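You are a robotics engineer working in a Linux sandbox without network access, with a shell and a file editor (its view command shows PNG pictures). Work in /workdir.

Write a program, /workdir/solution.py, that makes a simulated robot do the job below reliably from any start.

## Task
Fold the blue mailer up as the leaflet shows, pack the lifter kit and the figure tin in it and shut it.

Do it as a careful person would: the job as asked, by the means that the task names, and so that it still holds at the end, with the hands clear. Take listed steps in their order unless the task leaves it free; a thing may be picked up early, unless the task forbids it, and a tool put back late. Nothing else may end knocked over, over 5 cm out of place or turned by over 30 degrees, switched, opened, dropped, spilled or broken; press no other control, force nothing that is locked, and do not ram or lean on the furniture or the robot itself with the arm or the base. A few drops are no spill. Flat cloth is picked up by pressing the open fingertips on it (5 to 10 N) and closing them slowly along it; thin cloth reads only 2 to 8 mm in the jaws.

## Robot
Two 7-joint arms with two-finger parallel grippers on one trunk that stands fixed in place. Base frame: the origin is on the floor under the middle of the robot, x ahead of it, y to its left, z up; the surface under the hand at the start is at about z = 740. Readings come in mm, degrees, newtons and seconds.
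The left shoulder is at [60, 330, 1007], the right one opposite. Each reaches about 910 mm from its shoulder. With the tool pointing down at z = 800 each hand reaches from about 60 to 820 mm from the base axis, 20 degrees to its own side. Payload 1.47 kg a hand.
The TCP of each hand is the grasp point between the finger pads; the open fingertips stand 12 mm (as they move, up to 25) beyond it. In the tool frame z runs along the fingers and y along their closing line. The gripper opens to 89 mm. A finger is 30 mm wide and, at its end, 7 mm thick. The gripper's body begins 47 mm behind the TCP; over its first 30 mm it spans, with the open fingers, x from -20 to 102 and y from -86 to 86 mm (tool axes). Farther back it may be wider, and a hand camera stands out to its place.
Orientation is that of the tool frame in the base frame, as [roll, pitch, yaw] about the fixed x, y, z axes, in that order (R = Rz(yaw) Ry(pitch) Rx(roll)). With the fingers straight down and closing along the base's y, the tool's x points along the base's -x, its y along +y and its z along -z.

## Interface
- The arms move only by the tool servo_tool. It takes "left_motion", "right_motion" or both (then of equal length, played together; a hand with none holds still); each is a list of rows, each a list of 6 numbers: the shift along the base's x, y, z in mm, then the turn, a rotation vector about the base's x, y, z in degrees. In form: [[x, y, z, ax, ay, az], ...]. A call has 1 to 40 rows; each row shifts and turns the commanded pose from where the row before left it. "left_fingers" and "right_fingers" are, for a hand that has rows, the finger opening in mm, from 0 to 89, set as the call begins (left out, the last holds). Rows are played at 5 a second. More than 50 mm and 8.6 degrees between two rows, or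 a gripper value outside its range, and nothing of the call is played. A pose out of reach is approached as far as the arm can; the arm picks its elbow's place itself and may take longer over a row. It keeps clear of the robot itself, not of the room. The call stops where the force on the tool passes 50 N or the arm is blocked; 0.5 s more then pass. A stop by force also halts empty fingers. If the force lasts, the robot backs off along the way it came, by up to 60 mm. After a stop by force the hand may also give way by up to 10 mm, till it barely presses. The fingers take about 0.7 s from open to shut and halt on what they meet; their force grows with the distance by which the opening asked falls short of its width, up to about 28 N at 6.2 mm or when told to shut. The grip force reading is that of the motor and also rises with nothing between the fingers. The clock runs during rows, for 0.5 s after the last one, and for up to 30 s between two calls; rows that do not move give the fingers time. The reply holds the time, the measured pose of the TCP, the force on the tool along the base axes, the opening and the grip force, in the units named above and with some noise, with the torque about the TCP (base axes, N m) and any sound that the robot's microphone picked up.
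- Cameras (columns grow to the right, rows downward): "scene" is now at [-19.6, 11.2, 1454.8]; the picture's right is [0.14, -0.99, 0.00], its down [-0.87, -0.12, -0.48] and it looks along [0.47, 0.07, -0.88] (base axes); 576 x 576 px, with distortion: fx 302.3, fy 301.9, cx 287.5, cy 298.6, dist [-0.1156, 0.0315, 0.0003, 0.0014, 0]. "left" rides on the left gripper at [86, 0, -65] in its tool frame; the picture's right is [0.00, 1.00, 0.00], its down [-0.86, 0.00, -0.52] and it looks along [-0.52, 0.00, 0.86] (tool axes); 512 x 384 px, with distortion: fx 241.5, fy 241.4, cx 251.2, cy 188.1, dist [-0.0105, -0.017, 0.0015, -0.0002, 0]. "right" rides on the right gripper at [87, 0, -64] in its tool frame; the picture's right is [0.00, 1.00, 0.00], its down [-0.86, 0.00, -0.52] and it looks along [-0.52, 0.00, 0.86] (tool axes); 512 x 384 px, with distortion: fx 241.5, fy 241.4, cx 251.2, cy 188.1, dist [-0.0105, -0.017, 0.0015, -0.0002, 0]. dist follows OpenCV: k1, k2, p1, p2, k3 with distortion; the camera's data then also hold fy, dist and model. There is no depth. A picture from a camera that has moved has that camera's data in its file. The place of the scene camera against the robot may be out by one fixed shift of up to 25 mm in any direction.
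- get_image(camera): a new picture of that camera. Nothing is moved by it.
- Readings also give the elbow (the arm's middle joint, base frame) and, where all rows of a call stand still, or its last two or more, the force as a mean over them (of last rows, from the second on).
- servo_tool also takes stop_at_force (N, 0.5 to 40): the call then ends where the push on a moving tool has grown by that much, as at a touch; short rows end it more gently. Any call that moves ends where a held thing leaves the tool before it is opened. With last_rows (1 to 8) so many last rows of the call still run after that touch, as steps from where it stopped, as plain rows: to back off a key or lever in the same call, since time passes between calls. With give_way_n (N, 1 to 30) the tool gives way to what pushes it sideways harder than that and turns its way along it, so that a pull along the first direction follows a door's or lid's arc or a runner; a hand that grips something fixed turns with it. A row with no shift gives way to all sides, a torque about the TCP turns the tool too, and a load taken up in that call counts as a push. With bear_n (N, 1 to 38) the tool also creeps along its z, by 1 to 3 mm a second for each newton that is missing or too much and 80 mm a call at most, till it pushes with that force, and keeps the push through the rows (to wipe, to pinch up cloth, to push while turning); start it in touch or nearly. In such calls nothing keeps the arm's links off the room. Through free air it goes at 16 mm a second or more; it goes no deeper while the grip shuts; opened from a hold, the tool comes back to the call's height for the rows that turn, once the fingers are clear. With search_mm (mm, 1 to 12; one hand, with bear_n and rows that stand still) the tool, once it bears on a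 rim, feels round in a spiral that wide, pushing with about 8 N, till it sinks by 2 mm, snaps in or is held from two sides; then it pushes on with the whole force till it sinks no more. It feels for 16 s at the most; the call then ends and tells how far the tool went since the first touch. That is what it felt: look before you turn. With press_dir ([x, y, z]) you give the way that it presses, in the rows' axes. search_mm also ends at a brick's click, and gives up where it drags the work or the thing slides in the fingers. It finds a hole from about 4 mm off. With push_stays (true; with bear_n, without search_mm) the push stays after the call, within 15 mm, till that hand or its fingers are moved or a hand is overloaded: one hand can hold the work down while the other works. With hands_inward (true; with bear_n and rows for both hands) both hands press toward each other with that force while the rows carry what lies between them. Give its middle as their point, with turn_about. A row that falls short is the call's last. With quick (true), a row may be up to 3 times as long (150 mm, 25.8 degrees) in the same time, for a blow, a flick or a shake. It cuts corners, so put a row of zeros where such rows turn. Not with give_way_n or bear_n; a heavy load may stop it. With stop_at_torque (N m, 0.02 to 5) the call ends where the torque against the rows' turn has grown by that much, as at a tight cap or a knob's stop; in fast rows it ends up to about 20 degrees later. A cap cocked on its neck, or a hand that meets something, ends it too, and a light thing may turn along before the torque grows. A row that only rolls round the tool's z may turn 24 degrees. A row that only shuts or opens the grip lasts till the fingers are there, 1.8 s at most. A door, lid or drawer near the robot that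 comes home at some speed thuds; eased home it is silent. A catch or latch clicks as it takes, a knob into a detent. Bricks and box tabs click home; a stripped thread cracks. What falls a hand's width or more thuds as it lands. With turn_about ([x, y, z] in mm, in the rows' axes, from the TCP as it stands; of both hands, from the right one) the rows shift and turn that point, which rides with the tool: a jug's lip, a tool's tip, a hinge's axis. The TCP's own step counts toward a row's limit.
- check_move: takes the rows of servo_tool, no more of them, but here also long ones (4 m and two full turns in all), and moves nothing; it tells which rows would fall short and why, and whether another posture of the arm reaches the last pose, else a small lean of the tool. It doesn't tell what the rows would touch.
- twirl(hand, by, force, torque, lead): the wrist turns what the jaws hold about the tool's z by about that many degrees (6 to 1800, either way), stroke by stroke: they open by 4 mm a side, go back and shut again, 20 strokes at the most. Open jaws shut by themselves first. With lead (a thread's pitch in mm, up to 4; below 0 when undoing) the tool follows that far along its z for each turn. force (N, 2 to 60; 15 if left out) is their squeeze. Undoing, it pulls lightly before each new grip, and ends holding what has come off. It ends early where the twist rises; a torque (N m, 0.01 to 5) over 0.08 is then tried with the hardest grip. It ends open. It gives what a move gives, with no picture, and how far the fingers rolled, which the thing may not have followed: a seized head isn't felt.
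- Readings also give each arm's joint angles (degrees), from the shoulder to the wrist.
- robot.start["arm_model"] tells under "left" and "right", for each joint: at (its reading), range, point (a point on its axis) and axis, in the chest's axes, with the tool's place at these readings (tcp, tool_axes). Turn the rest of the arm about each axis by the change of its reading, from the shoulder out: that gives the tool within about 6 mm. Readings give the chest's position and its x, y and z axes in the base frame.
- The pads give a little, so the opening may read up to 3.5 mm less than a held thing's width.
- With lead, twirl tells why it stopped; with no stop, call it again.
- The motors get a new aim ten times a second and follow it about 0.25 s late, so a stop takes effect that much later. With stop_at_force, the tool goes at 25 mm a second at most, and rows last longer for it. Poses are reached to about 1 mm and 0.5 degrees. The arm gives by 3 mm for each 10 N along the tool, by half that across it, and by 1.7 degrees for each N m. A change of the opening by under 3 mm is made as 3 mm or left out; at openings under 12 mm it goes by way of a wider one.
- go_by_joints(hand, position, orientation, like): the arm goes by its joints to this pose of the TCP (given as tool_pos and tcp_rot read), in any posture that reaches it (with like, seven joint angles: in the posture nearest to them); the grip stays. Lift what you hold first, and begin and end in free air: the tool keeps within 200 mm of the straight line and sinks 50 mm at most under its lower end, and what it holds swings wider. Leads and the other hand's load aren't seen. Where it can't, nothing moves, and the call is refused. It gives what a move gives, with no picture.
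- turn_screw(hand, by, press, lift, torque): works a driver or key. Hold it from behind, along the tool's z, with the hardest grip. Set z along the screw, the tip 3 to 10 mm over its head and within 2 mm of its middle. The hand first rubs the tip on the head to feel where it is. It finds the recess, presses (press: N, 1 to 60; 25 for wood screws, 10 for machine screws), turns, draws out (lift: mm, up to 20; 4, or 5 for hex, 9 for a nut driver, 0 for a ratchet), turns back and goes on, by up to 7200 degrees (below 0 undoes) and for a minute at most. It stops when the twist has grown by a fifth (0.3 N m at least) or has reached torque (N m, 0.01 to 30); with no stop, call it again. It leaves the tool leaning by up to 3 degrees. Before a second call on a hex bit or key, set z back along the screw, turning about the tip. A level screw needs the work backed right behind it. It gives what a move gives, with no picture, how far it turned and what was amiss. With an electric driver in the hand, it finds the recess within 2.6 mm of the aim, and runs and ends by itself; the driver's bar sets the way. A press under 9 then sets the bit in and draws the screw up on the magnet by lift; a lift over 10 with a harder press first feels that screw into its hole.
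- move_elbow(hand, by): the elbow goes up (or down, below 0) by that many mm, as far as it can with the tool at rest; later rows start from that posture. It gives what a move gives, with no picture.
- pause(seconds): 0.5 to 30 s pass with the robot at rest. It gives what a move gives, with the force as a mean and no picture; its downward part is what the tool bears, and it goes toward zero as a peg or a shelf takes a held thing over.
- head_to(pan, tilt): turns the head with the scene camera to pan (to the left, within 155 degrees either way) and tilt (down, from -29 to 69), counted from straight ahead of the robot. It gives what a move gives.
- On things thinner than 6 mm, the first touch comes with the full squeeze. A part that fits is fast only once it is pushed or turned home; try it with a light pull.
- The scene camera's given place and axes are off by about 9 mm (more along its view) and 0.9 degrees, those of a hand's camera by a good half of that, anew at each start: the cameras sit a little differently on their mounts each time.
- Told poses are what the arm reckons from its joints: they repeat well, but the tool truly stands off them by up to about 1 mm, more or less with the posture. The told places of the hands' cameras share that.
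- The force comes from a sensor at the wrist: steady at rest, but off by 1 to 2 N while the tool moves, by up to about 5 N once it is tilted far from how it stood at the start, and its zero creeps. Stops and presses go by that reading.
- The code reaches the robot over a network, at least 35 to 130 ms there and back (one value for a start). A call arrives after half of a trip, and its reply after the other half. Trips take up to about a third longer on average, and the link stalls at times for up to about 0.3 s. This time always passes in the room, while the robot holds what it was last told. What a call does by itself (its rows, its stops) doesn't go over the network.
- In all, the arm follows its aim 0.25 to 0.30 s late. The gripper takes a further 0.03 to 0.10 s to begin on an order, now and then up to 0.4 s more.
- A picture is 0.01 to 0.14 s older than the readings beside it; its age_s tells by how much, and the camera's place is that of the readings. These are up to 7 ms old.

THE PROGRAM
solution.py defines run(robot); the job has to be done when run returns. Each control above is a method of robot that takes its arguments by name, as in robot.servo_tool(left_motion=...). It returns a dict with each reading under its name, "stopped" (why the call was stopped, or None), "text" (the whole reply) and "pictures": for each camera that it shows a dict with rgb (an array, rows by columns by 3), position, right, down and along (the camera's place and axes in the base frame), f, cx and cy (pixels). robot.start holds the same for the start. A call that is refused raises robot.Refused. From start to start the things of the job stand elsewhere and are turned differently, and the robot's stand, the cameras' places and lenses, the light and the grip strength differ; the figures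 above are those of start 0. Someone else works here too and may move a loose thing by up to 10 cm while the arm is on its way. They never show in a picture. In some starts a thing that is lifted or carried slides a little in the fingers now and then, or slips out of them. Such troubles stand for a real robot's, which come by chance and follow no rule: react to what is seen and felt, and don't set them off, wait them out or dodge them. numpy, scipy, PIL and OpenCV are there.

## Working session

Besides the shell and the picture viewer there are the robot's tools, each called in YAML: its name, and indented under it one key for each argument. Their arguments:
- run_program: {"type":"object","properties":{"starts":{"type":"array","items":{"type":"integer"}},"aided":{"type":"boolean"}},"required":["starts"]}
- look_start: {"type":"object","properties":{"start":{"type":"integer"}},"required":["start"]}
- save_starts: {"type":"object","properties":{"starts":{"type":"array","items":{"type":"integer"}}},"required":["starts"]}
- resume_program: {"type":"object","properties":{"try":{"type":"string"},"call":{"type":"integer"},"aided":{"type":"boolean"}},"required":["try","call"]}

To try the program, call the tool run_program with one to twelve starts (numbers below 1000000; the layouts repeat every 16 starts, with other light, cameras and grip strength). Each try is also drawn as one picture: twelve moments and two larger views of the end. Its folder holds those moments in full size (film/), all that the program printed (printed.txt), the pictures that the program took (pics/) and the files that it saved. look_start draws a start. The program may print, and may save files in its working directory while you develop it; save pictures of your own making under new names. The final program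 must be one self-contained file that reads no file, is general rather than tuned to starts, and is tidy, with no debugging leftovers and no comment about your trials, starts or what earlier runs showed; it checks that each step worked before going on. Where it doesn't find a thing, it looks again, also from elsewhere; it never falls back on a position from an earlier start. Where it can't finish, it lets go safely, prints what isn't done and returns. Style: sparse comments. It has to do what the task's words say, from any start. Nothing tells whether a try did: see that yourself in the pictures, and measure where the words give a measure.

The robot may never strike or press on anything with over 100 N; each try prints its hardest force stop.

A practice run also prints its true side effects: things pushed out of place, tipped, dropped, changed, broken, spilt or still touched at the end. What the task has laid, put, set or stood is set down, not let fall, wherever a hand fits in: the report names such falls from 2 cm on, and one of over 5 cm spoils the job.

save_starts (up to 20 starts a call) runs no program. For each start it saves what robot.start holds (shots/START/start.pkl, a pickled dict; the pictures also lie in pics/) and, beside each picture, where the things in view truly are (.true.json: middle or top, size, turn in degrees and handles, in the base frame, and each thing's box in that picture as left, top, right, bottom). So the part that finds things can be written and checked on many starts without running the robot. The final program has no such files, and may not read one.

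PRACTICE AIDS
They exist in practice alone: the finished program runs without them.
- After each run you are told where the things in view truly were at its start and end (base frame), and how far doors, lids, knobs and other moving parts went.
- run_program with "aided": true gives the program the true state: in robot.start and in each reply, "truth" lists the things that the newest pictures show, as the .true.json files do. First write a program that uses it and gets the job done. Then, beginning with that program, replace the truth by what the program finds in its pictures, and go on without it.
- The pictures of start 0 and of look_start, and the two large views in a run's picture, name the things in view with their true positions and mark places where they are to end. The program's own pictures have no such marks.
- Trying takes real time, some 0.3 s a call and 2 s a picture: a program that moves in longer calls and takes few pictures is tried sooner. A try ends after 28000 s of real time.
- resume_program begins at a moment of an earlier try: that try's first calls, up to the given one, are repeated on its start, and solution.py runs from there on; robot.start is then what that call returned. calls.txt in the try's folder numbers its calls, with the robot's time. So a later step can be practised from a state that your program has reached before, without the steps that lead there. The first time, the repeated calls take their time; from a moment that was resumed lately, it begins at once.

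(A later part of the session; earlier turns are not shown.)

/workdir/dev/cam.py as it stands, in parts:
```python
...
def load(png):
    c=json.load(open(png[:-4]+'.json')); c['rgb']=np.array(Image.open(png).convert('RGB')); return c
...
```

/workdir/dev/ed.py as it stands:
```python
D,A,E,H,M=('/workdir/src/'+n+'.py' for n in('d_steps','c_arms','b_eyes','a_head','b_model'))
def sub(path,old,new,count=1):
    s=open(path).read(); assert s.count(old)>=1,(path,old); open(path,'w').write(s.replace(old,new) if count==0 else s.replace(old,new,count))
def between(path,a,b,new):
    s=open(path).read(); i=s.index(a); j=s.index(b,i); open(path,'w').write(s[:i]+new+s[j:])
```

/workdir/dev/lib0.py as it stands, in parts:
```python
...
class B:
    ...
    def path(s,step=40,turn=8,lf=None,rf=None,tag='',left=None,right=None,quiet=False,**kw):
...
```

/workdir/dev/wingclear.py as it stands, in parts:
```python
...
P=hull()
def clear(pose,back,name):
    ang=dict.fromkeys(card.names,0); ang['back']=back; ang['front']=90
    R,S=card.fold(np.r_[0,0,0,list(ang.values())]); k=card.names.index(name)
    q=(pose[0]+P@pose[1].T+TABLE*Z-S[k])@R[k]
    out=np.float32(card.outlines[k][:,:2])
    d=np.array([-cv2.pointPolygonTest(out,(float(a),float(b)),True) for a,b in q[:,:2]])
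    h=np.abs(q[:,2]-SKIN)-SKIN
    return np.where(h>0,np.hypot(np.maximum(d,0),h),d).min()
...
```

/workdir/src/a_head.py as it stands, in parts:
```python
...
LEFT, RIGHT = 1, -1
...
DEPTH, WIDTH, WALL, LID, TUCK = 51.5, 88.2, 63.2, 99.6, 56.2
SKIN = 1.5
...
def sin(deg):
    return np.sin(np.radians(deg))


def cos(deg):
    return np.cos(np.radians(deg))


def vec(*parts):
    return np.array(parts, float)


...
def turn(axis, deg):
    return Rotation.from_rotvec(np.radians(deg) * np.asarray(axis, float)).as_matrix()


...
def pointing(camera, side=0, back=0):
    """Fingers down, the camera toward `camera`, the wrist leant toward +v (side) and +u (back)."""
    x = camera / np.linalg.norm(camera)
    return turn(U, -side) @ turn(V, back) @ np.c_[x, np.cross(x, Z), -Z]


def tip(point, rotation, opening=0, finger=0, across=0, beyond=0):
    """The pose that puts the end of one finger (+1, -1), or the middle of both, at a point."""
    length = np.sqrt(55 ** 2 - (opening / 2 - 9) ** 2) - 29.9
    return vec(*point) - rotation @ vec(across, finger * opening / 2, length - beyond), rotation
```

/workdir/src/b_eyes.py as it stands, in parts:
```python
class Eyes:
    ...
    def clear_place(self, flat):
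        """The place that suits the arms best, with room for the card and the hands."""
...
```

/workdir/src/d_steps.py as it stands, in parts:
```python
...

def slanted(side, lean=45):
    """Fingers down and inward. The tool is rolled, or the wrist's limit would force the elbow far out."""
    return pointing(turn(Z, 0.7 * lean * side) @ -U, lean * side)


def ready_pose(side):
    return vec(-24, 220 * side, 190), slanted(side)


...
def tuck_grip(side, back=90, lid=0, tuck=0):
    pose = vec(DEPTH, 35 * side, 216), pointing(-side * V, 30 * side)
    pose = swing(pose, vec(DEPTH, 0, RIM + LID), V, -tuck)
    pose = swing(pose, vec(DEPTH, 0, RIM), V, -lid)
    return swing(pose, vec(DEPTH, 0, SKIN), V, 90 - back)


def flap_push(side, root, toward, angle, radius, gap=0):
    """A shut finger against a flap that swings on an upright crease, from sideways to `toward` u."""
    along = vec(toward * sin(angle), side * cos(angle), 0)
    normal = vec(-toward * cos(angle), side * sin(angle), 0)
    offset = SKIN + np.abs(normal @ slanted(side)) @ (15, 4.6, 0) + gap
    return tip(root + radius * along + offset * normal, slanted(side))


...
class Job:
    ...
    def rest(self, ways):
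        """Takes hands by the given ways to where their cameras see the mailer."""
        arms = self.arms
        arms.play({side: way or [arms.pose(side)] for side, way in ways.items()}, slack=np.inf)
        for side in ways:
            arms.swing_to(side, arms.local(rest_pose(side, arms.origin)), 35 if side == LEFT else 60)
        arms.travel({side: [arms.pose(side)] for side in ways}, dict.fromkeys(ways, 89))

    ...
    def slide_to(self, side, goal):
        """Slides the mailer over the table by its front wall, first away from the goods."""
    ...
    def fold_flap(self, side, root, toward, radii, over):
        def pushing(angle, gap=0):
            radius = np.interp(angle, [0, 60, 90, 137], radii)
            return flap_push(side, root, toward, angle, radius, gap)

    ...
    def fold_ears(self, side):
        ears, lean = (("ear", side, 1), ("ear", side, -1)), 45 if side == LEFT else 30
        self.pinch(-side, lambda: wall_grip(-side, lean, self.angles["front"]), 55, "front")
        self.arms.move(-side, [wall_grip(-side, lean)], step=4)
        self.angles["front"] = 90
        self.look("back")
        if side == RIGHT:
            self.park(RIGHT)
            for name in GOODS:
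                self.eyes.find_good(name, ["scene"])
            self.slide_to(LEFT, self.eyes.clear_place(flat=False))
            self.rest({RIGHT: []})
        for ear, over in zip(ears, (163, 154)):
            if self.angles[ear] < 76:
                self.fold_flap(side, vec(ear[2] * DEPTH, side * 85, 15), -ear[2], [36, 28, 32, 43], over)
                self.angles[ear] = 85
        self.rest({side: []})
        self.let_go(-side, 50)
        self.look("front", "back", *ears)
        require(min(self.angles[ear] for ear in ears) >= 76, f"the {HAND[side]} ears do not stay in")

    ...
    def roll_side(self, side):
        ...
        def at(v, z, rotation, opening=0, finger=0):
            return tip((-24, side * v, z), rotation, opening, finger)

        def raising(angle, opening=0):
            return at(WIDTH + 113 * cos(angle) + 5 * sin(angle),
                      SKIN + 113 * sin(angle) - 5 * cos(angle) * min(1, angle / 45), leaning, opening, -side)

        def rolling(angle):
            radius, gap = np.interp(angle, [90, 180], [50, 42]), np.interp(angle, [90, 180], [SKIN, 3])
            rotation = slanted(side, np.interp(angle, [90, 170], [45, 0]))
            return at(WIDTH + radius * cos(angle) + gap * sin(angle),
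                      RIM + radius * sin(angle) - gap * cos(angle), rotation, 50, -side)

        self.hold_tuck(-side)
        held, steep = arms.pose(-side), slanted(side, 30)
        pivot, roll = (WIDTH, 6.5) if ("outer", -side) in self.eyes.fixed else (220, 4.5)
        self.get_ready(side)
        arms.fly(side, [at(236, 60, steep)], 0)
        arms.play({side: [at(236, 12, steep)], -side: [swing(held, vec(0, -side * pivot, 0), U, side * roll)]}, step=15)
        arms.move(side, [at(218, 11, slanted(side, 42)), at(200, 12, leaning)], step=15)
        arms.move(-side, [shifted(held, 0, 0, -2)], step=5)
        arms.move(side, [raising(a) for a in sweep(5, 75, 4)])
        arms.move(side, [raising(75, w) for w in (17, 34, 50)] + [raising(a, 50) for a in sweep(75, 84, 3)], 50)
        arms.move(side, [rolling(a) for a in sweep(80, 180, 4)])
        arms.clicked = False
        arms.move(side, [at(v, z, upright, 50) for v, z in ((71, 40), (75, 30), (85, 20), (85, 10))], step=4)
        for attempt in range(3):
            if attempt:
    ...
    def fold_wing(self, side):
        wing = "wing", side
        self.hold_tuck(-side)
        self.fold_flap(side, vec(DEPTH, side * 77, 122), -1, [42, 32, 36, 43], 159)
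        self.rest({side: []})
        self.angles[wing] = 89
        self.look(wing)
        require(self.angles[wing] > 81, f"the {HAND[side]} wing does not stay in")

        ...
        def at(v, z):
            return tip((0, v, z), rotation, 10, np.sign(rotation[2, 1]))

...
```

```bash
cd /workdir; cat dev/k7.py; cat dev/k10.py; wc -l dev/*.py | tail -50; cat dev/fake*.py | head -120
```

```text
import sys; sys.path.insert(0,'/workdir/dev')
from kinjob import *
def body(P):
    t=np.linspace(0,1,11)[:,None]; col=P[0]+t*[0,0,-260]; fore=np.vstack([P[3]+t*(P[4]-P[3]),P[5]+t*(P[6]-P[5])])
    return np.sqrt(((col[:,None]-fore[None])**2).sum(-1).min())
def table(r,hand):
    out=[]
    for l in r.log:
        if l[1]!=hand: continue
        k=l[0].split('<')[0].split(':')[0]+'<'+l[0].split('<')[-1].split(':')[0]
        if not out or out[-1][0]!=k: out.append((k,[]))
        out[-1][1].append(l)
    for k,L in out:
        q=np.array([l[3] for l in L]); P=np.array([l[8] for l in L]); sg=1 if hand=='left' else -1
        print(f"{k:32s} sw {L[0][4]:4.0f}->{L[-1][4]:4.0f} elbow y{(sg*P[:,2:4,1]).max():4.0f} z{P[-1,3,2]:5.0f} wrist y{(sg*P[:,5,1]).max():4.0f} body{min(body(p) for p in P):4.0f} gap{min(l[5] for l in L):4.0f} j2 {q[:,1].max():4.0f} j7 {q[:,6].min():4.0f}",'SHORT'*int(max(l[2] for l in L)>3))
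if __name__=='__main__':
    G=make(eval(sys.argv[3]) if len(sys.argv)>3 else {}); p=eval(sys.argv[1])
    table(simulate(G,p,p,goods=((440,p[1]-330,20),(470,p[1]-420,100))),sys.argv[2])
import sys; sys.path.insert(0,'/workdir/dev')
from k7 import *
G=make()
for p in eval(sys.argv[1]):
    r=simulate(G,p,p,goods=((440,p[1]-330,20),(470,p[1]-420,100))); print(p)
    out={}
    for w,h,err,q,sw,gap,jump,el,P in r.log:
        t=[]
        if err>3: t.append('SHORT')
        if gap<168: t.append('gap')
        if jump>32: t.append('jump')
        if body(P)<168: t.append('body')
        if h=='left' and P[2:4,1].max()>550: t.append('elbow')
        t+= [f'j{i+1}' for i in range(7) if min(q[i]-LO[i],HI[i]-q[i])<1]
        if t: o=out.setdefault(h[0]+' '+w,[set(),q]); o[0].update(t)
    for k,v in out.items(): print('   ',k,*sorted(v[0]),v[1])
    for w,h,d in r.dev:
        if np.linalg.norm(d)>45: print('    DEV',h,w,d)
    4 dev/e14.py
    4 dev/e15.py
   12 dev/e16.py
   11 dev/e17.py
    4 dev/e18.py
    9 dev/e19.py
   18 dev/e2.py
   29 dev/e3.py
   28 dev/e4.py
   11 dev/e5.py
   16 dev/e6.py
   21 dev/e7.py
   19 dev/e8.py
   10 dev/e9.py
    5 dev/ed.py
  101 dev/fake.py
   42 dev/ik.py
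   13 dev/k1.py
   18 dev/k10.py
    6 dev/k11.py
   40 dev/k2.py
   14 dev/k3.py
   21 dev/k4.py
   14 dev/k5.py
   13 dev/k6.py
   18 dev/k7.py
   22 dev/k8.py
   20 dev/k9.py
   20 dev/kin.py
   56 dev/kinjob.py
  137 dev/lib0.py
   28 dev/lib1.py
   85 dev/lib2.py
   66 dev/lib3.py
   28 dev/mkexp.py
   21 dev/mont.py
    7 dev/p.py
   20 dev/sw.py
   14 dev/v1.py
   25 dev/v2.py
   11 dev/v3.py
   20 dev/v4.py
    9 dev/v5.py
   11 dev/v6.py
   33 dev/vis.py
   44 dev/wingclear.py
   18 dev/x1.py
   24 dev/x2.py
    7 dev/x3.py
 1316 total
"""Kinematic stand-in for the robot."""
import sys, pickle, numpy as np, math
from scipy.spatial.transform import Rotation as Rot
np.set_printoptions(precision=0,suppress=True,linewidth=220)
S=pickle.load(open('/workdir/shots/0/start.pkl','rb')); M=S['arm_model']
LO,HI=np.array(M['left']['range']).T
class Chain:
    def __init__(s,h):
        m=M[h]; s.a=np.array(m['axis']); s.a/=np.linalg.norm(s.a,axis=1)[:,None]; s.p=np.array(m['point'])+[0,0,1007]; s.at=np.array(m['at'])
        s.K=np.array([np.cross(np.eye(3),a) for a in s.a]); s.K2=s.K@s.K; s.tcp=np.array(m['tcp'])+[0,0,1007]; s.R=np.array(m['tool_axes']).T
        s.d=np.diff(np.vstack([s.p,s.tcp]),axis=0)
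    def fk(s,q):
        t=np.radians(q-s.at); Rs=np.eye(3)+np.sin(t)[:,None,None]*s.K+(1-np.cos(t))[:,None,None]*s.K2
        for i in range(1,7): Rs[i]=Rs[i-1]@Rs[i]
        P=np.vstack([s.p[0],s.p[0]+np.cumsum((Rs@s.d[:,:,None])[...,0],0)]); A=(Rs@s.a[:,:,None])[...,0]
        return P,A,Rs[6]@s.R
    def jac(s,q,p,R):
        P,A,b=s.fk(q); D=R@b.T; d=P[7]-P[:7]
        e=np.r_[p-P[7],150*(D[2,1]-D[1,2]),150*(D[0,2]-D[2,0]),150*(D[1,0]-D[0,1])]
        J=np.array([A[:,1]*d[:,2]-A[:,2]*d[:,1],A[:,2]*d[:,0]-A[:,0]*d[:,2],A[:,0]*d[:,1]-A[:,1]*d[:,0],*(300*A.T)])*(math.pi/180)
        return e,J
    def ik(s,q,p,R,n=12,tol=0.5):
        q=np.array(q,float)
        for _ in range(n):
            e,J=s.jac(q,p,R); err=np.linalg.norm(e)
            if err<tol: break
            for _ in range(3):
                d=J.T@np.linalg.solve(J@J.T+0.02*np.eye(6),e); bad=((q<=LO+1e-6)&(d<0))|((q>=HI-1e-6)&(d>0))
                if not bad.any(): break
                J=J*~bad
            q=np.clip(q+d*min(1,15/max(1e-9,np.abs(d).max())),LO,HI)
        return q,err
    def null(s,q):
        P,A,R=s.fk(q); return np.linalg.svd(s.jac(q,P[7],R)[1])[2][-1],P,R
C={h:Chain(h) for h in('left','right')}
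def swivel(h,P):
    Sh,E,W=P[0],P[3],P[5]; a=(W-Sh)/np.linalg.norm(W-Sh); up=np.array([0,0,1])-a*a[2]; up/=np.linalg.norm(up); e=E-Sh; out=np.cross(up,a)*(1 if h=='left' else -1)
    return math.degrees(math.atan2(e@out,e@up))
def cloud(P,R):
    t=np.linspace(0,1,6)[:,None]; fl=P[7]-150*R[:,2]
    return np.vstack([P[0]+t*[0,0,-260],P[0]+t*(P[3]-P[0]),P[3]+t*(P[5]-P[3]),P[6]+t*(fl-P[6])])
class Fake:
    class Refused(Exception): pass
    def __init__(s,q0=None):
        s.q={h:np.array(S[h+'_joint angles']) for h in C}; s.w={h:89 for h in C}; s.cmd={}
        for h in C: P,A,R=C[h].fk(s.q[h]); s.cmd[h]=(P[7],R)
        s.log=[]; s.start=dict(s.reply(),arm_model=M,**{'chest position':[0,0,1007]}); s.rows=0
    def reply(s,stopped=None,text=''):
        o=dict(stopped=stopped,text=text,heard='click')
        for h in C:
            P,A,R=C[h].fk(s.q[h])
            o.update({h+'_tool_pos':P[7],h+'_tcp_rot':Rot.from_matrix(R).as_euler('xyz',degrees=True),h+'_ft_force':np.zeros(3),h+'_gripper_width':s.w[h],h+'_joint angles':s.q[h].copy(),h+'_elbow':P[3]})
        return o
    def where(s):
        f=sys._getframe(2); w=[]
        while f:
            if f.f_locals.get('self').__class__.__name__=='Job': w.append(f'{f.f_code.co_name}:{f.f_lineno}')
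            f=f.f_back
        return '<'.join(w[:2])
    def servo_tool(s,**kw):
        w=s.where(); hs=[h for h in C if h+'_motion' in kw]; n=len(kw[hs[0]+'_motion']); s.rows+=n
        for h in hs:
            if h+'_fingers' in kw: s.w[h]=kw[h+'_fingers']
        for k in range(n):
            errs={}
            for h in hs:
                r=np.array(kw[h+'_motion'][k]); assert np.linalg.norm(r[:3])<=50 and np.linalg.norm(r[3:])<=8.6
                m=2 if np.linalg.norm(r)>15 else 1; D=Rot.from_rotvec(np.radians(r[3:])/m).as_matrix(); q0=s.q[h]
                for _ in range(m):
                    s.cmd[h]=(s.cmd[h][0]+r[:3]/m,D@s.cmd[h][1]); s.q[h],errs[h]=C[h].ik(s.q[h],*s.cmd[h])
                errs[h]=(errs[h],np.abs(s.q[h]-q0).max())
            F={h:C[h].fk(s.q[h]) for h in C}; a,b=(cloud(F[h][0],F[h][2]) for h in C)
            gap=np.sqrt(((a[:,None]-b[None])**2).sum(-1).min())
            for h in hs: s.log.append((w,h,errs[h][0],s.q[h].copy(),swivel(h,F[h][0]),gap,errs[h][1],F[h][0][3],F[h][0]))
        for h in hs:
            if errs[h][0]>3:
                P,A,R=F[h]; s.cmd[h]=(P[7],R); return s.reply(text='out of reach')
        return s.reply()
    def head_to(s,pan,tilt): return s.reply()
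    def pause(s,seconds): return s.reply()
    def move_elbow(s,hand,by):
        c=C[hand]; q=s.q[hand]; z0=c.fk(q)[0][3][2]
        for _ in range(120):
            nv,P,R=c.null(q); need=z0+by-P[3][2]; g=c.fk(q+nv)[0][3][2]-P[3][2]
            if abs(need)<3: break
            x,err=c.ik(q+nv*np.clip(need/g,-3,3),*s.cmd[hand])
            if err>1: break
            q=x
        s.q[hand]=q; return s.reply()
    def go_by_joints(s,hand,position,orientation,like):
        c=C[hand]; p=np.array(position); R=Rot.from_euler('xyz',orientation,degrees=True).as_matrix(); q,err=c.ik(like,p,R,60)
        for _ in range(30):
            nv=c.null(q)[0]; q,err=c.ik(q+nv*np.clip(nv@(like-q),-5,5),p,R)
        q0=s.q[hand]; p0=c.fk(q0)[0][7]; w=s.where(); dev=0
        for t in np.linspace(0,1,9)[1:]:
            s.q[hand]=q0+t*(q-q0); F={h:C[h].fk(s.q[h]) for h in C}; a,b=(cloud(F[h][0],F[h][2]) for h in C); P=F[hand][0]
            s.log.append((w,hand,err,s.q[hand].copy(),swivel(hand,P),np.sqrt(((a[:,None]-b[None])**2).sum(-1).min()),0,P[3],P))
            d=p-p0; k=np.clip((P[7]-p0)@d/(d@d+1e-9),0,1); e=P[7]-p0-k*d
            if np.linalg.norm(e)>np.linalg.norm(dev): dev=e
        s.dev=getattr(s,'dev',[])+[(w+f' {q0} {q}',hand,dev)]
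        s.q[hand]=q; s.cmd[hand]=(p,R); return s.reply()
```

```bash
cd /workdir; cat > dev/wc2.py <<'E'
import sys; sys.path.insert(0,'/workdir/dev')
from wingclear import *
A=[0,10,20,30,40,50,60,70,80,90,120,140,163]
def push2(rot,a,r,gap,root):
    along = vec(-sin(a), cos(a), 0); normal = vec(cos(a), sin(a), 0)
    return tip(root+r*along+(SKIN + np.abs(normal @ rot) @ (15, 4.6, 0) + gap)*normal,rot)
other=tuck_grip(RIGHT); Q=other[0]+P@other[1].T
for yaw,tw,lean in((0,0,45),(0,31,45),(15,15,45),(20,15,45),(25,10,45),(30,0,45),(30,10,45),(25,10,52)):
    rot=turn(Z,yaw)@pointing(turn(Z,tw)@-U,lean); print('yaw',yaw,'twist',tw,'lean',lean)
    for back in(72,80,88):
        print('  ear',back,[int(round(min(clear(push2(rot,a,np.interp(a,[0,45,90,137],[40,40,32,43]),14*(i==0),vec(DEPTH,85,15)),back,n) for n in(('wing',1),'lid','back')))) for i,a in enumerate([0]+A)])
    W=[push2(rot,a,np.interp(a,[0,60,90,137],[42,32,36,43]),0,vec(DEPTH,77,122)) for a in A[:-1]+[159]]
    print('  wing   ',[int(round(min(clear(p,90,n) for n in('lid','tuck')))) for p in W],'other',[int(np.sqrt((((p[0]+P@p[1].T)[:,None]-Q)**2).sum(-1).min())) for p in W[-4:]])
E
python3 dev/wc2.py
```

```text
yaw 0 twist 0 lean 45
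  ear 72 [4, 4, 6, 11, 17, 24, 29, 29, 25, 22, 19, 25, 25, 15]
  ear 80 [5, 6, 8, 9, 8, 12, 17, 21, 19, 15, 12, 18, 16, 4]
  ear 88 [9, 6, 8, 9, 9, 6, 5, 9, 12, 8, 1, 4, 3, 3]
  wing    [39, 39, 39, 37, 33, 29, 23, 21, 19, 20, 21, 19, 10] other [99, 85, 72, 60]
yaw 0 twist 31 lean 45
  ear 72 [7, 3, 8, 13, 16, 18, 18, 15, 13, 13, 13, 13, 12, 3]
  ear 80 [20, 9, 5, 7, 11, 13, 13, 11, 7, 3, 2, 4, -6, -10]
  ear 88 [25, 20, 15, 10, 6, 7, 7, 5, 2, 1, -3, -16, -21, -25]
  wing    [34, 34, 34, 35, 34, 32, 30, 28, 25, 23, 7, -4, -15] other [103, 81, 69, 58]
yaw 15 twist 15 lean 45
  ear 72 [3, 9, 14, 18, 22, 24, 26, 27, 28, 28, 23, 23, 22, 14]
  ear 80 [5, 4, 9, 13, 16, 18, 18, 17, 16, 17, 18, 21, 20, 11]
  ear 88 [18, 6, 4, 8, 11, 12, 12, 10, 7, 5, 6, 6, 6, -17]
  wing    [33, 33, 34, 34, 34, 33, 31, 30, 27, 24, 13, 7, -11] other [107, 84, 73, 62]
yaw 20 twist 15 lean 45
  ear 72 [3, 10, 15, 20, 24, 27, 28, 30, 30, 30, 25, 23, 22, 14]
  ear 80 [4, 4, 9, 14, 18, 20, 21, 20, 19, 19, 20, 22, 21, 12]
  ear 88 [16, 5, 3, 7, 11, 14, 14, 13, 10, 7, 8, 12, 10, 1]
  wing    [32, 33, 33, 33, 33, 33, 31, 31, 29, 26, 15, 8, 1] other [107, 83, 72, 61]
yaw 25 twist 10 lean 45
  ear 72 [4, 11, 16, 21, 25, 29, 32, 33, 35, 31, 26, 24, 22, 14]
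  ear 80 [0, 5, 10, 15, 19, 21, 22, 22, 23, 24, 25, 22, 21, 12]
  ear 88 [10, 0, 4, 8, 12, 15, 15, 14, 12, 12, 13, 17, 16, 7]
  wing    [32, 32, 32, 33, 33, 33, 32, 31, 29, 26, 18, 12, 6] other [107, 84, 73, 62]
yaw 30 twist 0 lean 45
  ear 72 [4, 11, 16, 21, 27, 32, 36, 38, 35, 31, 26, 24, 23, 14]
  ear 80 [-1, 5, 10, 15, 18, 21, 25, 27, 30, 30, 25, 23, 21, 13]
  ear 88 [1, 0, 5, 9, 12, 14, 15, 15, 17, 20, 21, 21, 19, 10]
  wing    [32, 32, 33, 33, 34, 33, 32, 31, 29, 26, 21, 19, 12] other [108, 84, 74, 63]
yaw 30 twist 10 lean 45
  ear 72 [4, 12, 18, 23, 27, 31, 34, 36, 36, 33, 28, 25, 22, 13]
  ear 80 [-2, 6, 10, 16, 20, 23, 25, 25, 25, 26, 27, 24, 20, 12]
  ear 88 [8, -1, 4, 8, 12, 16, 17, 16, 14, 14, 15, 20, 17, 8]
  wing    [31, 31, 31, 31, 32, 32, 31, 32, 31, 28, 22, 13, 6] other [107, 84, 71, 60]
yaw 25 twist 10 lean 52
  ear 72 [13, 20, 26, 30, 34, 38, 40, 39, 35, 31, 26, 24, 22, 14]
  ear 80 [8, 14, 19, 24, 28, 31, 31, 31, 30, 30, 25, 22, 21, 12]
  ear 88 [13, 8, 13, 17, 21, 24, 24, 23, 20, 18, 17, 20, 19, 10]
  wing    [32, 33, 33, 33, 34, 33, 32, 31, 29, 26, 21, 18, 9] other [117, 93, 82, 71]
```

```bash
cd /workdir; cp -r src src_v4; python3 - <<'E'
import sys; sys.path.insert(0,'dev')
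from ed import *
between(D,"def slanted(","def ready_pose",'''def slanted(side, lean=45, yaw=0):
    """Fingers down and inward. The tool is rolled or yawed, or the wrist's limit would force the elbow far out."""
    return turn(Z, yaw * side) @ pointing(turn(Z, (0.7 * lean - yaw) * side) @ -U, lean * side)


''')
sub(D,'''    offset = SKIN + np.abs(normal @ slanted(side)) @ (15, 4.6, 0) + gap
    return tip(root + radius * along + offset * normal, slanted(side))''','''    rotation = slanted(side) if toward > 0 else slanted(side, np.interp(angle, [30, 90], [53, 45]), 28)
    offset = SKIN + np.abs(normal @ rotation) @ (15, 4.6, 0) + gap
    return tip(root + radius * along + offset * normal, rotation)''')
sub(D,"np.interp(angle, [0, 60, 90, 137], radii)","np.interp(angle, [0, 50, 90, 137], radii)")
sub(D,"[36, 28, 32, 43], over","[39, 36, 32, 43], over")
sub(D,"[42, 32, 36, 43], 159","[42, 36, 36, 43], 159")
sub(D,'''            self.slide_to(LEFT, self.eyes.clear_place(flat=False))
            self.rest({RIGHT: []})
''','''            self.rest({RIGHT: []})
            self.slide_to(LEFT, self.eyes.clear_place(flat=False))
''')
sub(D,'''            return at(WIDTH + 113 * cos(angle) + 5 * sin(angle),
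                      SKIN + 113 * sin(angle) - 5 * cos(angle) * min(1, angle / 45), leaning, opening, -side)''','''            radius = np.interp(angle, [5, 45], [125, 113])
            return at(WIDTH + radius * cos(angle) + 5 * sin(angle),
                      SKIN + radius * sin(angle) - 5 * cos(angle) * min(1, angle / 45), leaning, opening, -side)''')
sub(D,"(WIDTH, 6.5) if","(WIDTH, 7.5) if")
sub(D,"else (220, 4.5)","else (220, 5.2)")
sub(D,"[at(218, 11, slanted(side, 42)), at(200, 12, leaning)]","[at(226, 11, slanted(side, 42)), at(212, 11, leaning)]")
E
export OMP_NUM_THREADS=1; python3 dev/k7.py "(420,140,2)" left | grep -E "fold_flap|roll_side|get_ready"; python3 dev/k7.py "(420,140,2)" right | grep -E "fold_flap|roll_side|get_ready"; python3 dev/k10.py "[(420,140,2),(390,200,2),(420,230,2),(440,110,2)]"
```

```text
get_ready<fold_flap              sw   38->  39 elbow y 488 z 1248 wrist y 525 body 260 gap 461 j2   38 j7 -167 
fold_flap<fold_ears              sw   39->  49 elbow y 599 z 1215 wrist y 522 body 185 gap 305 j2   61 j7 -175 
get_ready<fold_flap              sw   48->  39 elbow y 520 z 1248 wrist y 521 body 260 gap 461 j2   46 j7 -167 
fold_flap<fold_ears              sw   38->  45 elbow y 549 z 1229 wrist y 518 body 190 gap 326 j2   46 j7 -175 
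get_ready<roll_side              sw   38->  39 elbow y 488 z 1248 wrist y 525 body 260 gap 438 j2   38 j7 -167 
roll_side<insist                 sw   36->  15 elbow y 558 z 1296 wrist y 521 body 210 gap 219 j2   46 j7 -175 
rest<roll_side                   sw   18->  38 elbow y 481 z 1255 wrist y 527 body 241 gap 217 j2   41 j7 -157 
hold_tuck<roll_side              sw   11->  11 elbow y 386 z 1300 wrist y 294 body 278 gap 440 j2   13 j7  -93 
roll_side<insist                 sw   12->  11 elbow y 395 z 1301 wrist y 340 body 277 gap 440 j2   15 j7 -102 
get_ready<fold_flap              sw   38->  39 elbow y 488 z 1248 wrist y 525 body 260 gap 438 j2   38 j7 -167 
fold_flap<fold_wing              sw   40->  40 elbow y 553 z 1243 wrist y 515 body 176 gap 292 j2   49 j7 -175 
get_ready<fold_flap              sw   58->  53 elbow y 575 z 1192 wrist y 285 body 240 gap 454 j2   57 j7 -118 
fold_flap<fold_ears              sw   50->  53 elbow y 560 z 1194 wrist y 285 body 224 gap 277 j2   55 j7 -132 
get_ready<fold_flap              sw   53->  53 elbow y 561 z 1192 wrist y 285 body 240 gap 454 j2   53 j7 -118 
fold_flap<fold_ears              sw   52->  52 elbow y 558 z 1197 wrist y 284 body 196 gap 298 j2   53 j7 -126 
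hold_tuck<roll_side              sw   42->  34 elbow y 392 z 1238 wrist y  68 body 298 gap 437 j2   45 j7  -42 
roll_side<insist                 sw   35->  34 elbow y 422 z 1239 wrist y 101 body 298 gap 437 j2   36 j7  -45 
get_ready<roll_side              sw   58->  53 elbow y 575 z 1192 wrist y 285 body 240 gap 440 j2   57 j7 -118 
roll_side<insist                 sw   49->  26 elbow y 547 z 1248 wrist y 291 body 236 gap 219 j2   55 j7 -129 
rest<roll_side                   sw   25->  58 elbow y 577 z 1177 wrist y 284 body 240 gap 217 j2   58 j7 -134 
get_ready<fold_flap              sw   58->  53 elbow y 575 z 1192 wrist y 285 body 240 gap 439 j2   57 j7 -118 
fold_flap<fold_wing              sw   50->  53 elbow y 560 z 1193 wrist y 285 body 225 gap 292 j2   53 j7 -120 
(420, 140, 2)
    l fold_flap:309<fold_ears:330 elbow j7 [-119.   41.   93.  147.   10.   43. -175.]
    l fold_flap:310<fold_ears:330 elbow [ -93.   61.   66.  149.   -6.    7. -174.]
    l fold_flap:311<fold_ears:330 elbow j7 [ -91.   60.   66.  152.   -6.    3. -173.]
    l fold_flap:313<fold_ears:330 elbow [ -82.   48.   69.  165.   -3.  -12. -167.]
    l roll_side:376<insist:570 j7 [-126.   33.   99.  147.    0.   52. -175.]
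    l roll_side:377<insist:570 j7 [-116.   33.   88.  149.   -9.   43. -175.]
    l roll_side:378<insist:570 elbow j7 [-106.   39.   73.  147.  -10.   40. -175.]
    l roll_side:380<insist:570 elbow [-105.   45.   71.  145.   -5.   44. -173.]
    r rest:106<roll_side:399 jump [ -66.   10.  107.  127.  -11.   56. -134.]
    l fold_flap:309<fold_wing:412 elbow j7 [-120.   44.  100.  147.   17.   33. -175.]
    l fold_flap:310<fold_wing:412 elbow [-107.   48.   91.  152.   13.   18. -174.]
    l fold_flap:311<fold_wing:412 elbow [-106.   48.   93.  155.   14.   15. -173.]
    r tuck_in:534<shut:556 jump [-26.  11.  75. 113.  -6.  58. -40.]
    DEV left park:101<survey:161 [  48.  -41.  -49.  124.  -15.   84. -109.] [-126.   46.  129.  124.  -20.   86. -104.] [ -18.  -14. -179.]
    DEV right park:101<survey:161 [  49.  -43.  -50.  124.  -16.   85. -107.] [-126.   46.  128.  124.  -20.   86. -104.] [ -17.   13. -177.]
    DEV right park:101<survey:168 [-91. -15. 130. 116.  52.  44. -83.] [-126.   46.  128.  124.  -20.   86. -104.] [36.  8. 45.]
    DEV right rest:108<put_in:484 [-102.  -21.  153.   96.   11.   65.  -45.] [-85.  58. 109. 149.  -9.  28. -59.] [60. 23. 63.]
    DEV right rest:108<put_in:484 [  7.  32.  60.  95. -29.  70. -19.] [-85.  58. 109. 149.  -9.  28. -59.] [  1. -19. -60.]
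    DEV right rest:108<shut:557 [-33.  -3.  75. 119.   3.  62. -51.] [-85.  58. 109. 149.  -9.  28. -59.] [ -3. -32. -68.]
(390, 200, 2)
    l pinch:123<fold_ears:318 body [-151.   36.  140.  170.   13.   37. -105.]
    l pinch:125<fold_ears:318 body [-148.   34.  139.  171.   15.   35. -106.]
    l pinch:126<fold_ears:318 body [-129.   25.  128.  171.   28.   22. -115.]
    l fold_ears:319<insist:570 body [-128.   23.  127.  169.   28.   25. -114.]
    l fold_flap:309<fold_ears:330 elbow j7 [-122.   52.   83.  145.   -4.   41. -175.]
    l fold_flap:310<fold_ears:330 elbow [-104.   62.   66.  151.  -15.   14. -172.]
    l fold_flap:311<fold_ears:330 elbow j7 [-106.   61.   66.  152.  -15.   14. -173.]
    l fold_flap:313<fold_ears:330 elbow [ -99.   48.   69.  167.  -16.   -3. -167.]
    l roll_side:376<insist:570 j7 [-132.   41.   95.  143.  -11.   60. -175.]
    l roll_side:377<insist:570 j7 [-126.   41.   86.  146.  -21.   52. -175.]
    l roll_side:378<insist:570 elbow j7 [-117.   46.   73.  143.  -21.   49. -175.]
    l roll_side:380<insist:570 elbow [-116.   50.   71.  141.  -16.   53. -173.]
    l fold_flap:309<fold_wing:412 elbow j7 [-122.   51.   90.  150.    3.   32. -175.]
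    l fold_flap:310<fold_wing:412 elbow [-119.   51.   92.  154.    5.   25. -173.]
    l fold_flap:311<fold_wing:412 body elbow [-121.   51.   93.  155.    5.   26. -173.]
    l fold_flap:313<fold_wing:412 body [-130.   47.  113.  170.    3.   18. -163.]
    r rest:106<let_go:133 jump [-64.  12. 108. 133.  -9.  14. -50.]
    DEV left park:101<survey:161 [  48.  -41.  -49.  124.  -15.   84. -109.] [-126.   46.  129.  124.  -20.   86. -104.] [ -18.  -14. -179.]
    DEV right park:101<survey:161 [  49.  -43.  -50.  124.  -16.   85. -107.] [-126.   46.  128.  124.  -20.   86. -104.] [ -17.   13. -177.]
    DEV right park:101<survey:168 [-93. -17. 140. 112.  51.  41. -75.] [-126.   46.  128.  124.  -20.   86. -104.] [57. 12. 60.]
    DEV right rest:108<gather:155 [-126.   46.  128.  124.  -20.   86. -104.] [-75.  54. 110. 151. -12.  18. -50.] [62.  3. -9.]
    DEV right park:101<fold_ears:323 [-75.  54. 110. 151. -12.  18. -50.] [-126.   46.  128.  124.  -20.   86. -104.] [62.  3. -9.]
    DEV right rest:108<fold_ears:326 [-126.   46.  128.  124.  -20.   86. -104.] [-75.  54. 110. 151. -12.  18. -50.] [62.  3. -9.]
    DEV right rest:108<roll_side:399 [ -29.  -15.   69.  127.   16.   60. -151.] [-75.  54. 110. 151. -12.  18. -50.] [-12.  -1. -83.]
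    DEV right rest:108<put_in:484 [-99. -29. 153.  86.  13.  69. -40.] [-75.  54. 110. 151. -12.  18. -50.] [78. 28. 76.]
    DEV right rest:108<put_in:484 [ 21.  38.  54.  85. -31.  74. -14.] [-75.  54. 110. 151. -12.  18. -50.] [  8. -16. -51.]
    DEV right rest:108<shut:557 [-14.  10.  69. 114. -10.  63. -33.] [-75.  54. 110. 151. -12.  18. -50.] [ -2. -20. -66.]
Trouble: a pose is out of the arm's reach
Trouble: a pose is out of the arm's reach
Trouble: a pose is out of the arm's reach
Trouble: a pose is out of the arm's reach
Not done (it has not worked in four attempts): front wall, back wall, right ears, left ears, left wall, right wall, right wing, left wing, tuck flap, packing the kit, packing the tin, shutting the lid
(420, 230, 2)
    r fold_front_wall:265<insist:570 SHORT j4 [ 41.  98.  52.  -3.  -3. 109. -38.]
    r let_go:130<retreat:144 j4 [ 58.  89.  45.  -3. -35.  93. -37.]
    r rest:106<let_go:133 SHORT j4 [ 56.  80.  45.  -3. -35. 102. -39.]
    r fold_front_wall:262<insist:570 SHORT [ 30.  93.  53.  20.   0. 102. -36.]
    DEV left park:101<survey:161 [  48.  -41.  -49.  124.  -15.   84. -109.] [-126.   46.  129.  124.  -20.   86. -104.] [ -18.  -14. -179.]
    DEV right park:101<survey:161 [  49.  -43.  -50.  124.  -16.   85. -107.] [-126.   46.  128.  124.  -20.   86. -104.] [ -17.   13. -177.]
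    DEV right park:101<survey:168 [-98. -24. 142. 103.  53.  44. -75.] [-126.   46.  128.  124.  -20.   86. -104.] [62. 11. 71.]
    DEV right rest:108<gather:155 [-126.   46.  128.  124.  -20.   86. -104.] [-64.  51. 103. 144. -13.  16. -50.] [65. -1. -4.]
    DEV right rest:108<let_go:133 [ 45.  65.  63.  -3. -54. 126. -48.] [-64.  51. 103. 144. -13.  16. -50.] [84. 37.  2.]
    DEV right rest:108<let_go:133 [ 45.  65.  62.  -3. -53. 126. -48.] [-64.  51. 103. 144. -13.  16. -50.] [84. 35. -1.]
    DEV right rest:108<let_go:133 [ 45.  65.  62.  -3. -53. 126. -48.] [-64.  51. 103. 144. -13.  16. -50.] [84. 35. -2.]
    DEV right rest:108<let_go:133 [ 14.  74.  61.  22.   4. 124. -22.] [-64.  51. 103. 144. -13.  16. -50.] [50. 10. 12.]
(440, 110, 2)
    l fold_flap:309<fold_ears:330 elbow j7 [-112.   38.   92.  146.   15.   38. -175.]
    l fold_flap:310<fold_ears:330 elbow [ -85.   61.   66.  148.   -1.    2. -174.]
    l fold_flap:311<fold_ears:330 elbow j7 [ -82.   61.   66.  150.   -1.   -2. -173.]
    l fold_flap:313<fold_ears:330 elbow [ -81.   50.   69.  160.    0.   -9. -170.]
    l roll_side:376<insist:570 j7 [-119.   29.   98.  146.    6.   49. -175.]
    l roll_side:377<insist:570 j7 [-108.   30.   86.  148.   -2.   40. -175.]
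    l roll_side:378<insist:570 elbow j7 [ -97.   37.   71.  147.   -4.   36. -175.]
    l fold_flap:309<fold_wing:412 elbow j7 [-113.   42.   99.  146.   21.   28. -175.]
    DEV left park:101<survey:161 [  48.  -41.  -49.  124.  -15.   84. -109.] [-126.   46.  129.  124.  -20.   86. -104.] [ -18.  -14. -179.]
    DEV right park:101<survey:161 [  49.  -43.  -50.  124.  -16.   85. -107.] [-126.   46.  128.  124.  -20.   86. -104.] [ -17.   13. -177.]
    DEV right park:101<survey:168 [-91. -15. 125. 116.  53.  47. -87.] [-126.   46.  128.  124.  -20.   86. -104.] [26.  7. 39.]
    DEV right rest:108<put_in:484 [-104.  -19.  151.   99.   10.   64.  -48.] [-87.  59. 108. 146.  -8.  33. -64.] [47. 24. 67.]
    DEV right rest:108<put_in:484 [ -0.  31.  63.  98. -30.  69. -22.] [-87.  59. 108. 146.  -8.  33. -64.] [ -0. -18. -57.]
    DEV right rest:108<shut:557 [-40.  -8.  76. 120.   8.  62. -59.] [-87.  59. 108. 146.  -8.  33. -64.] [ -4. -34. -65.]
```

```bash
cd /workdir; cat dev/kinjob.py | head -60; grep -E "fold_flap|get_ready" runs/057_start232/printed.txt | sed -E 's/  +/ /g' | grep -E " l\[| left " | cut -c1-170 | head -12; python3 - <<'E'
import pickle
L=pickle.load(open('/workdir/runs/057_start232/log.pkl','rb'))
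print([(l['n'],l['o']['left_elbow'][1]) for l in L if 190<l['n']<240 and 'left_motion' in l['kw']])
E
```

```text
import sys; sys.path.insert(0,'/workdir/dev')
from fake import *
def make(over={}):
    G={}
    src=''.join(open(f'/workdir/src/{n}.py').read()+'\n' for n in('a_head',))+'\n'*(0)
    exec(src,G); exec(open('/workdir/src/b_model.py').read(),G); exec(open('/workdir/src/c_arms.py').read(),G); exec(compile(open('/workdir/src/d_steps.py').read(),'d','exec'),G); G.update(over)
    G['GOODS']={"lifter kit": (100, 52, 19), "figure tin": (70, 44, 17)}
    class Eyes:
        def __init__(s,r):
            s.angles=dict.fromkeys(G['cut_out'](),0); s.n=0; s.fixed=set()
        def frame(s): return np.array([*s.place[:2],740.]),G['turn'](G['Z'],s.place[2])
        def find_blank(s): pass
        def collect(s,c): pass
        def map_table(s): pass
        def calibrate(s): return True
        def track(s,h):
            if h==('floor','front'): s.angles['floor']=6
            if 'back' in h and 75<s.angles['back']<85: s.angles['back']=77
            return True
        def clear_place(s,flat): return s.goal if flat else s.goal2
        def find_good(s,name,cams,foot=10):
            if foot!=10: s.goods[name]=(np.r_[s.place[:2],740+foot],s.place[2]+90)
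            return True
    G['Eyes']=Eyes
    A=G['Arms']; A.holds_card=lambda s,side:True
    def touch(s,side,depth,force=2): s.nudge(side,0,0,-depth/2); return True
    A.touch=touch; g=A.grip
    A.grip=lambda s,side,w:g(s,side,w)+4
    A.opening=lambda s,side:{'roll_side':9,'put_in':s.reply['right_gripper_width']+4}.get(sys._getframe(1).f_code.co_name,s.reply[G['HAND'][side]+'_gripper_width'])
    ti=G['Job'].tuck_in; G['Job'].tuck_in=lambda s:(ti(s),60)[1]
    c=[0]
    def force(s,side):
        f=sys._getframe(1); return np.array([0 if 'slack' not in f.f_locals else -5,0,0])
    A.force=force
    return G
def simulate(G,start,goal,goods=((430,-150,20),(450,-250,100)),stages=None,goal2=None):
    r=Fake(); j=G['Job'](r); e=j.eyes; e.place=np.array(start,float); e.goal=np.array(goal,float); e.goal2=np.array(goal if goal2 is None else goal2,float)
    e.goods={n:(np.array([g[0],g[1],750.]),g[2]) for n,g in zip(G['GOODS'],goods)}
    (stages or (lambda j:j.work()))(j); return r
def troubles(r):
    out={}
    for w,h,err,q,sw,gap,jump,el,P in r.log:
        t=[]
        if err>3: t.append('SHORT')
        if q[3]<38: t.append('stretch')
        if sw<8 and 'survey' not in w: t.append('swivel')
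        if gap<165: t.append('gap')
        if jump>32: t.append('jump')
        t+= [f'j{i+1}' for i in range(7) if min(q[i]-LO[i],HI[i]-q[i])<1]
        if t: out.setdefault(h[0]+' '+w,set()).update(t)
    return out
if __name__=='__main__':
    import time; G=make()
    for p in eval(sys.argv[1]):
        t=time.time(); r=simulate(G,p,p); print(p,r.rows,round(time.time()-t,1))
        for k,v in troubles(r).items(): print('   ',k,*sorted(v))
193 get_ready:740<fold_ears:958 go_by_joints left [-130 42 106 143 5 63 -163] [-18.0, 504.0, 1236.1] 
194 fold_flap:937<fold_ears:958 l[ 81.8 178.5 32. ] e[-0.4 0.2 -0.2] F[ 0.5 -0.2 0. ] w0.0 j[ -81 56 66 130 -12 39 -158] 
195 fold_flap:938<fold_ears:958 l[ 82.5 137.7 32.2] e[ 0.4 -0.5 -0. ] F[ 0.2 0.1 -0.1] w0.0 j[ -77 56 66 132 -12 35 -154] 
196 fold_flap:939<fold_ears:958 l[24.3 65.5 32.3] e[-0.1 -0.1 0.1] F[-0.2 0.4 0.6] w0.0 j[ -76 53 68 146 -11 21 -150] 
198 fold_flap:941<fold_ears:958 l[-24.1 220.2 189.8] e[-0.1 0.2 -0.2] F[ 0.3 0.1 -0.2] w0.0 j[-126 51 104 143 -6 63 -154] 
199 get_ready:740<fold_ears:958 go_by_joints left [-129 42 106 143 5 63 -163] [-17.0, 502.9, 1235.9] 
200 fold_flap:937<fold_ears:958 l[-82.5 177.5 32.3] e[-0.3 -0.8 0.1] F[0.5 0.1 0. ] w0.0 j[-117 54 75 160 -26 37 -157] 
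201 fold_flap:938<fold_ears:958 l[-82. 139. 32.3] e[0.2 0.8 0.1] F[ 0.5 -0. -0.1] w0.0 j[-111 53 74 163 -26 30 -152] 
202 fold_flap:939<fold_ears:958 l[-17.4 71.5 32.2] e[ 0.5 0.7 -0. ] F[ 1. 0.6 -0.1] w0.0 j[ -85 54 70 154 -23 19 -143] 
204 fold_flap:941<fold_ears:958 l[-24. 221. 190.] e[-0. 1. 0.] F[ 0.4 0.3 -0.3] w0.0 j[-124 58 103 143 -12 64 -148] 
225 get_ready:740<roll_side:1002 go_by_joints left [-133 42 109 145 4 63 -163] [-29.2, 500.0, 1235.1] 
[(194, 575.0), (195, 569.1), (196, 556.1), (198, 538.8), (200, 571.0), (201, 575.0), (202, 573.0), (204, 560.0), (205, 560.0), (207, 499.0), (226, 541.9), (227, 560.0), (228, 589.0), (230, 571.2), (231, 569.0), (232, 411.9), (233, 355.9), (234, 357.0), (235, 355.8), (236, 354.0), (237, 354.0), (238, 430.9), (239, 430.9)]
```

```bash
cd /workdir; cat > dev/wc2.py <<'E'
import sys; sys.path.insert(0,'/workdir/dev')
from wingclear import *
A=[0,10,20,30,40,50,60,70,80,90,120,140,163]
def push2(rot,a,r,gap,root):
    along = vec(-sin(a), cos(a), 0); normal = vec(cos(a), sin(a), 0)
    return tip(root+r*along+(SKIN + np.abs(normal @ rot) @ (15, 4.6, 0) + gap)*normal,rot)
other=tuck_grip(RIGHT); Q=other[0]+P@other[1].T
for yaw,tw,lean in((15,35,50),(20,35,50),(25,35,50),(20,42,52),(25,30,52),(28,12,45),(28,18,50),(35,20,45)):
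    rot=turn(Z,yaw)@pointing(turn(Z,tw)@-U,lean); print('yaw',yaw,'twist',tw,'lean',lean)
    for back in(72,80,85):
        W=[push2(rot,a,np.interp(a,[0,50,90,137],[40,38,32,43]),14*(i==0),vec(DEPTH,85,15)) for i,a in enumerate([0]+A)]
        print('  ear',back,[int(round(min(clear(p,back,n) for n in(('wing',1),'lid','back')))) for p in W],'front',round(min(clear(p,back,n) for p in W for n in('front',('ear',1,-1)))),'low',round((W[0][0]+P@rot.T)[:,2].min(),1))
    W=[push2(rot,a,np.interp(a,[0,50,90,137],[42,36,36,43]),0,vec(DEPTH,77,122)) for a in A[:-1]+[159]]
    print('  wing   ',[int(round(min(clear(p,90,n) for n in('lid','tuck')))) for p in W],'other',[int(np.sqrt((((p[0]+P@p[1].T)[:,None]-Q)**2).sum(-1).min())) for p in W[-4:]])
E
python3 dev/wc2.py
```

```text
yaw 15 twist 35 lean 50
  ear 72 [13, 13, 18, 23, 27, 31, 33, 32, 31, 28, 25, 23, 19, 11] front 2 low 5.4
  ear 80 [23, 14, 15, 16, 19, 22, 25, 24, 23, 21, 17, 13, 9, 0] front 2 low 5.4
  ear 85 [29, 20, 18, 16, 16, 17, 19, 19, 18, 16, 12, 6, 2, -16] front 2 low 5.4
  wing    [32, 33, 33, 33, 33, 34, 34, 34, 31, 28, 22, 8, -1] other [116, 91, 76, 67]
yaw 20 twist 35 lean 50
  ear 72 [13, 15, 19, 25, 29, 33, 36, 36, 35, 32, 28, 25, 20, 12] front -13 low 5.4
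  ear 80 [22, 14, 16, 17, 20, 24, 27, 27, 27, 24, 21, 17, 11, 3] front -13 low 5.4
  ear 85 [27, 19, 17, 17, 17, 18, 21, 22, 21, 19, 16, 10, 5, -15] front -13 low 5.4
  wing    [32, 32, 32, 32, 33, 33, 34, 34, 33, 29, 24, 11, 1] other [117, 93, 76, 68]
yaw 25 twist 35 lean 50
  ear 72 [13, 16, 21, 26, 31, 36, 38, 38, 36, 33, 30, 26, 20, 11] front -21 low 5.4
  ear 80 [21, 15, 16, 18, 22, 25, 29, 30, 30, 28, 25, 21, 14, 5] front -21 low 5.4
  ear 85 [26, 18, 17, 17, 18, 20, 22, 24, 24, 22, 20, 15, 7, -11] front -21 low 5.4
  wing    [31, 31, 31, 31, 32, 32, 34, 34, 33, 31, 26, 13, 3] other [118, 95, 76, 68]
yaw 20 twist 42 lean 52
  ear 72 [20, 19, 23, 26, 30, 34, 38, 38, 36, 33, 29, 26, 18, 9] front -19 low 4.3
  ear 80 [27, 21, 22, 22, 23, 25, 28, 29, 28, 27, 24, 18, 8, -5] front -19 low 4.3
  ear 85 [28, 25, 24, 23, 22, 22, 22, 22, 22, 21, 18, 13, 2, -12] front -19 low 4.3
  wing    [32, 32, 32, 32, 32, 32, 34, 34, 33, 31, 26, 12, 3] other [118, 98, 80, 72]
yaw 25 twist 30 lean 52
  ear 72 [13, 19, 25, 30, 35, 37, 39, 38, 36, 33, 29, 25, 20, 12] front -24 low 5.9
  ear 80 [18, 15, 17, 21, 25, 29, 32, 33, 32, 30, 26, 23, 17, 9] front -24 low 5.9
  ear 85 [24, 16, 16, 18, 20, 23, 26, 27, 26, 24, 21, 16, 11, 2] front -24 low 5.9
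  wing    [32, 32, 32, 32, 33, 33, 35, 34, 33, 30, 24, 16, 6] other [119, 96, 79, 70]
yaw 28 twist 12 lean 45
  ear 72 [4, 12, 17, 22, 26, 29, 32, 34, 35, 32, 27, 25, 22, 13] front -2 low 9.5
  ear 80 [0, 5, 10, 15, 19, 21, 23, 23, 23, 24, 25, 23, 20, 12] front -2 low 9.5
  ear 85 [6, 0, 5, 10, 14, 17, 18, 18, 17, 17, 17, 22, 19, 11] front -2 low 9.5
  wing    [31, 32, 32, 33, 34, 35, 35, 34, 32, 28, 21, 12, 5] other [108, 84, 71, 60]
yaw 28 twist 18 lean 50
  ear 72 [10, 19, 24, 29, 33, 37, 39, 38, 36, 33, 28, 25, 21, 13] front -19 low 8.0
  ear 80 [7, 10, 16, 21, 25, 29, 31, 31, 29, 28, 26, 24, 20, 11] front -19 low 8.0
  ear 85 [13, 7, 10, 15, 20, 23, 26, 25, 24, 22, 19, 22, 18, 10] front -19 low 8.0
  wing    [31, 32, 32, 33, 33, 34, 35, 35, 32, 29, 23, 14, 4] other [115, 91, 76, 66]
yaw 35 twist 20 lean 45
  ear 72 [4, 14, 19, 25, 30, 34, 37, 38, 37, 35, 31, 27, 20, 12] front -23 low 8.2
  ear 80 [3, 4, 10, 15, 20, 24, 28, 29, 28, 27, 26, 26, 19, 11] front -23 low 8.2
  ear 85 [9, 2, 4, 9, 14, 18, 21, 22, 22, 21, 19, 23, 16, 8] front -23 low 8.2
  wing    [30, 30, 30, 30, 31, 32, 34, 35, 34, 32, 26, 11, 2] other [109, 86, 67, 58]
```

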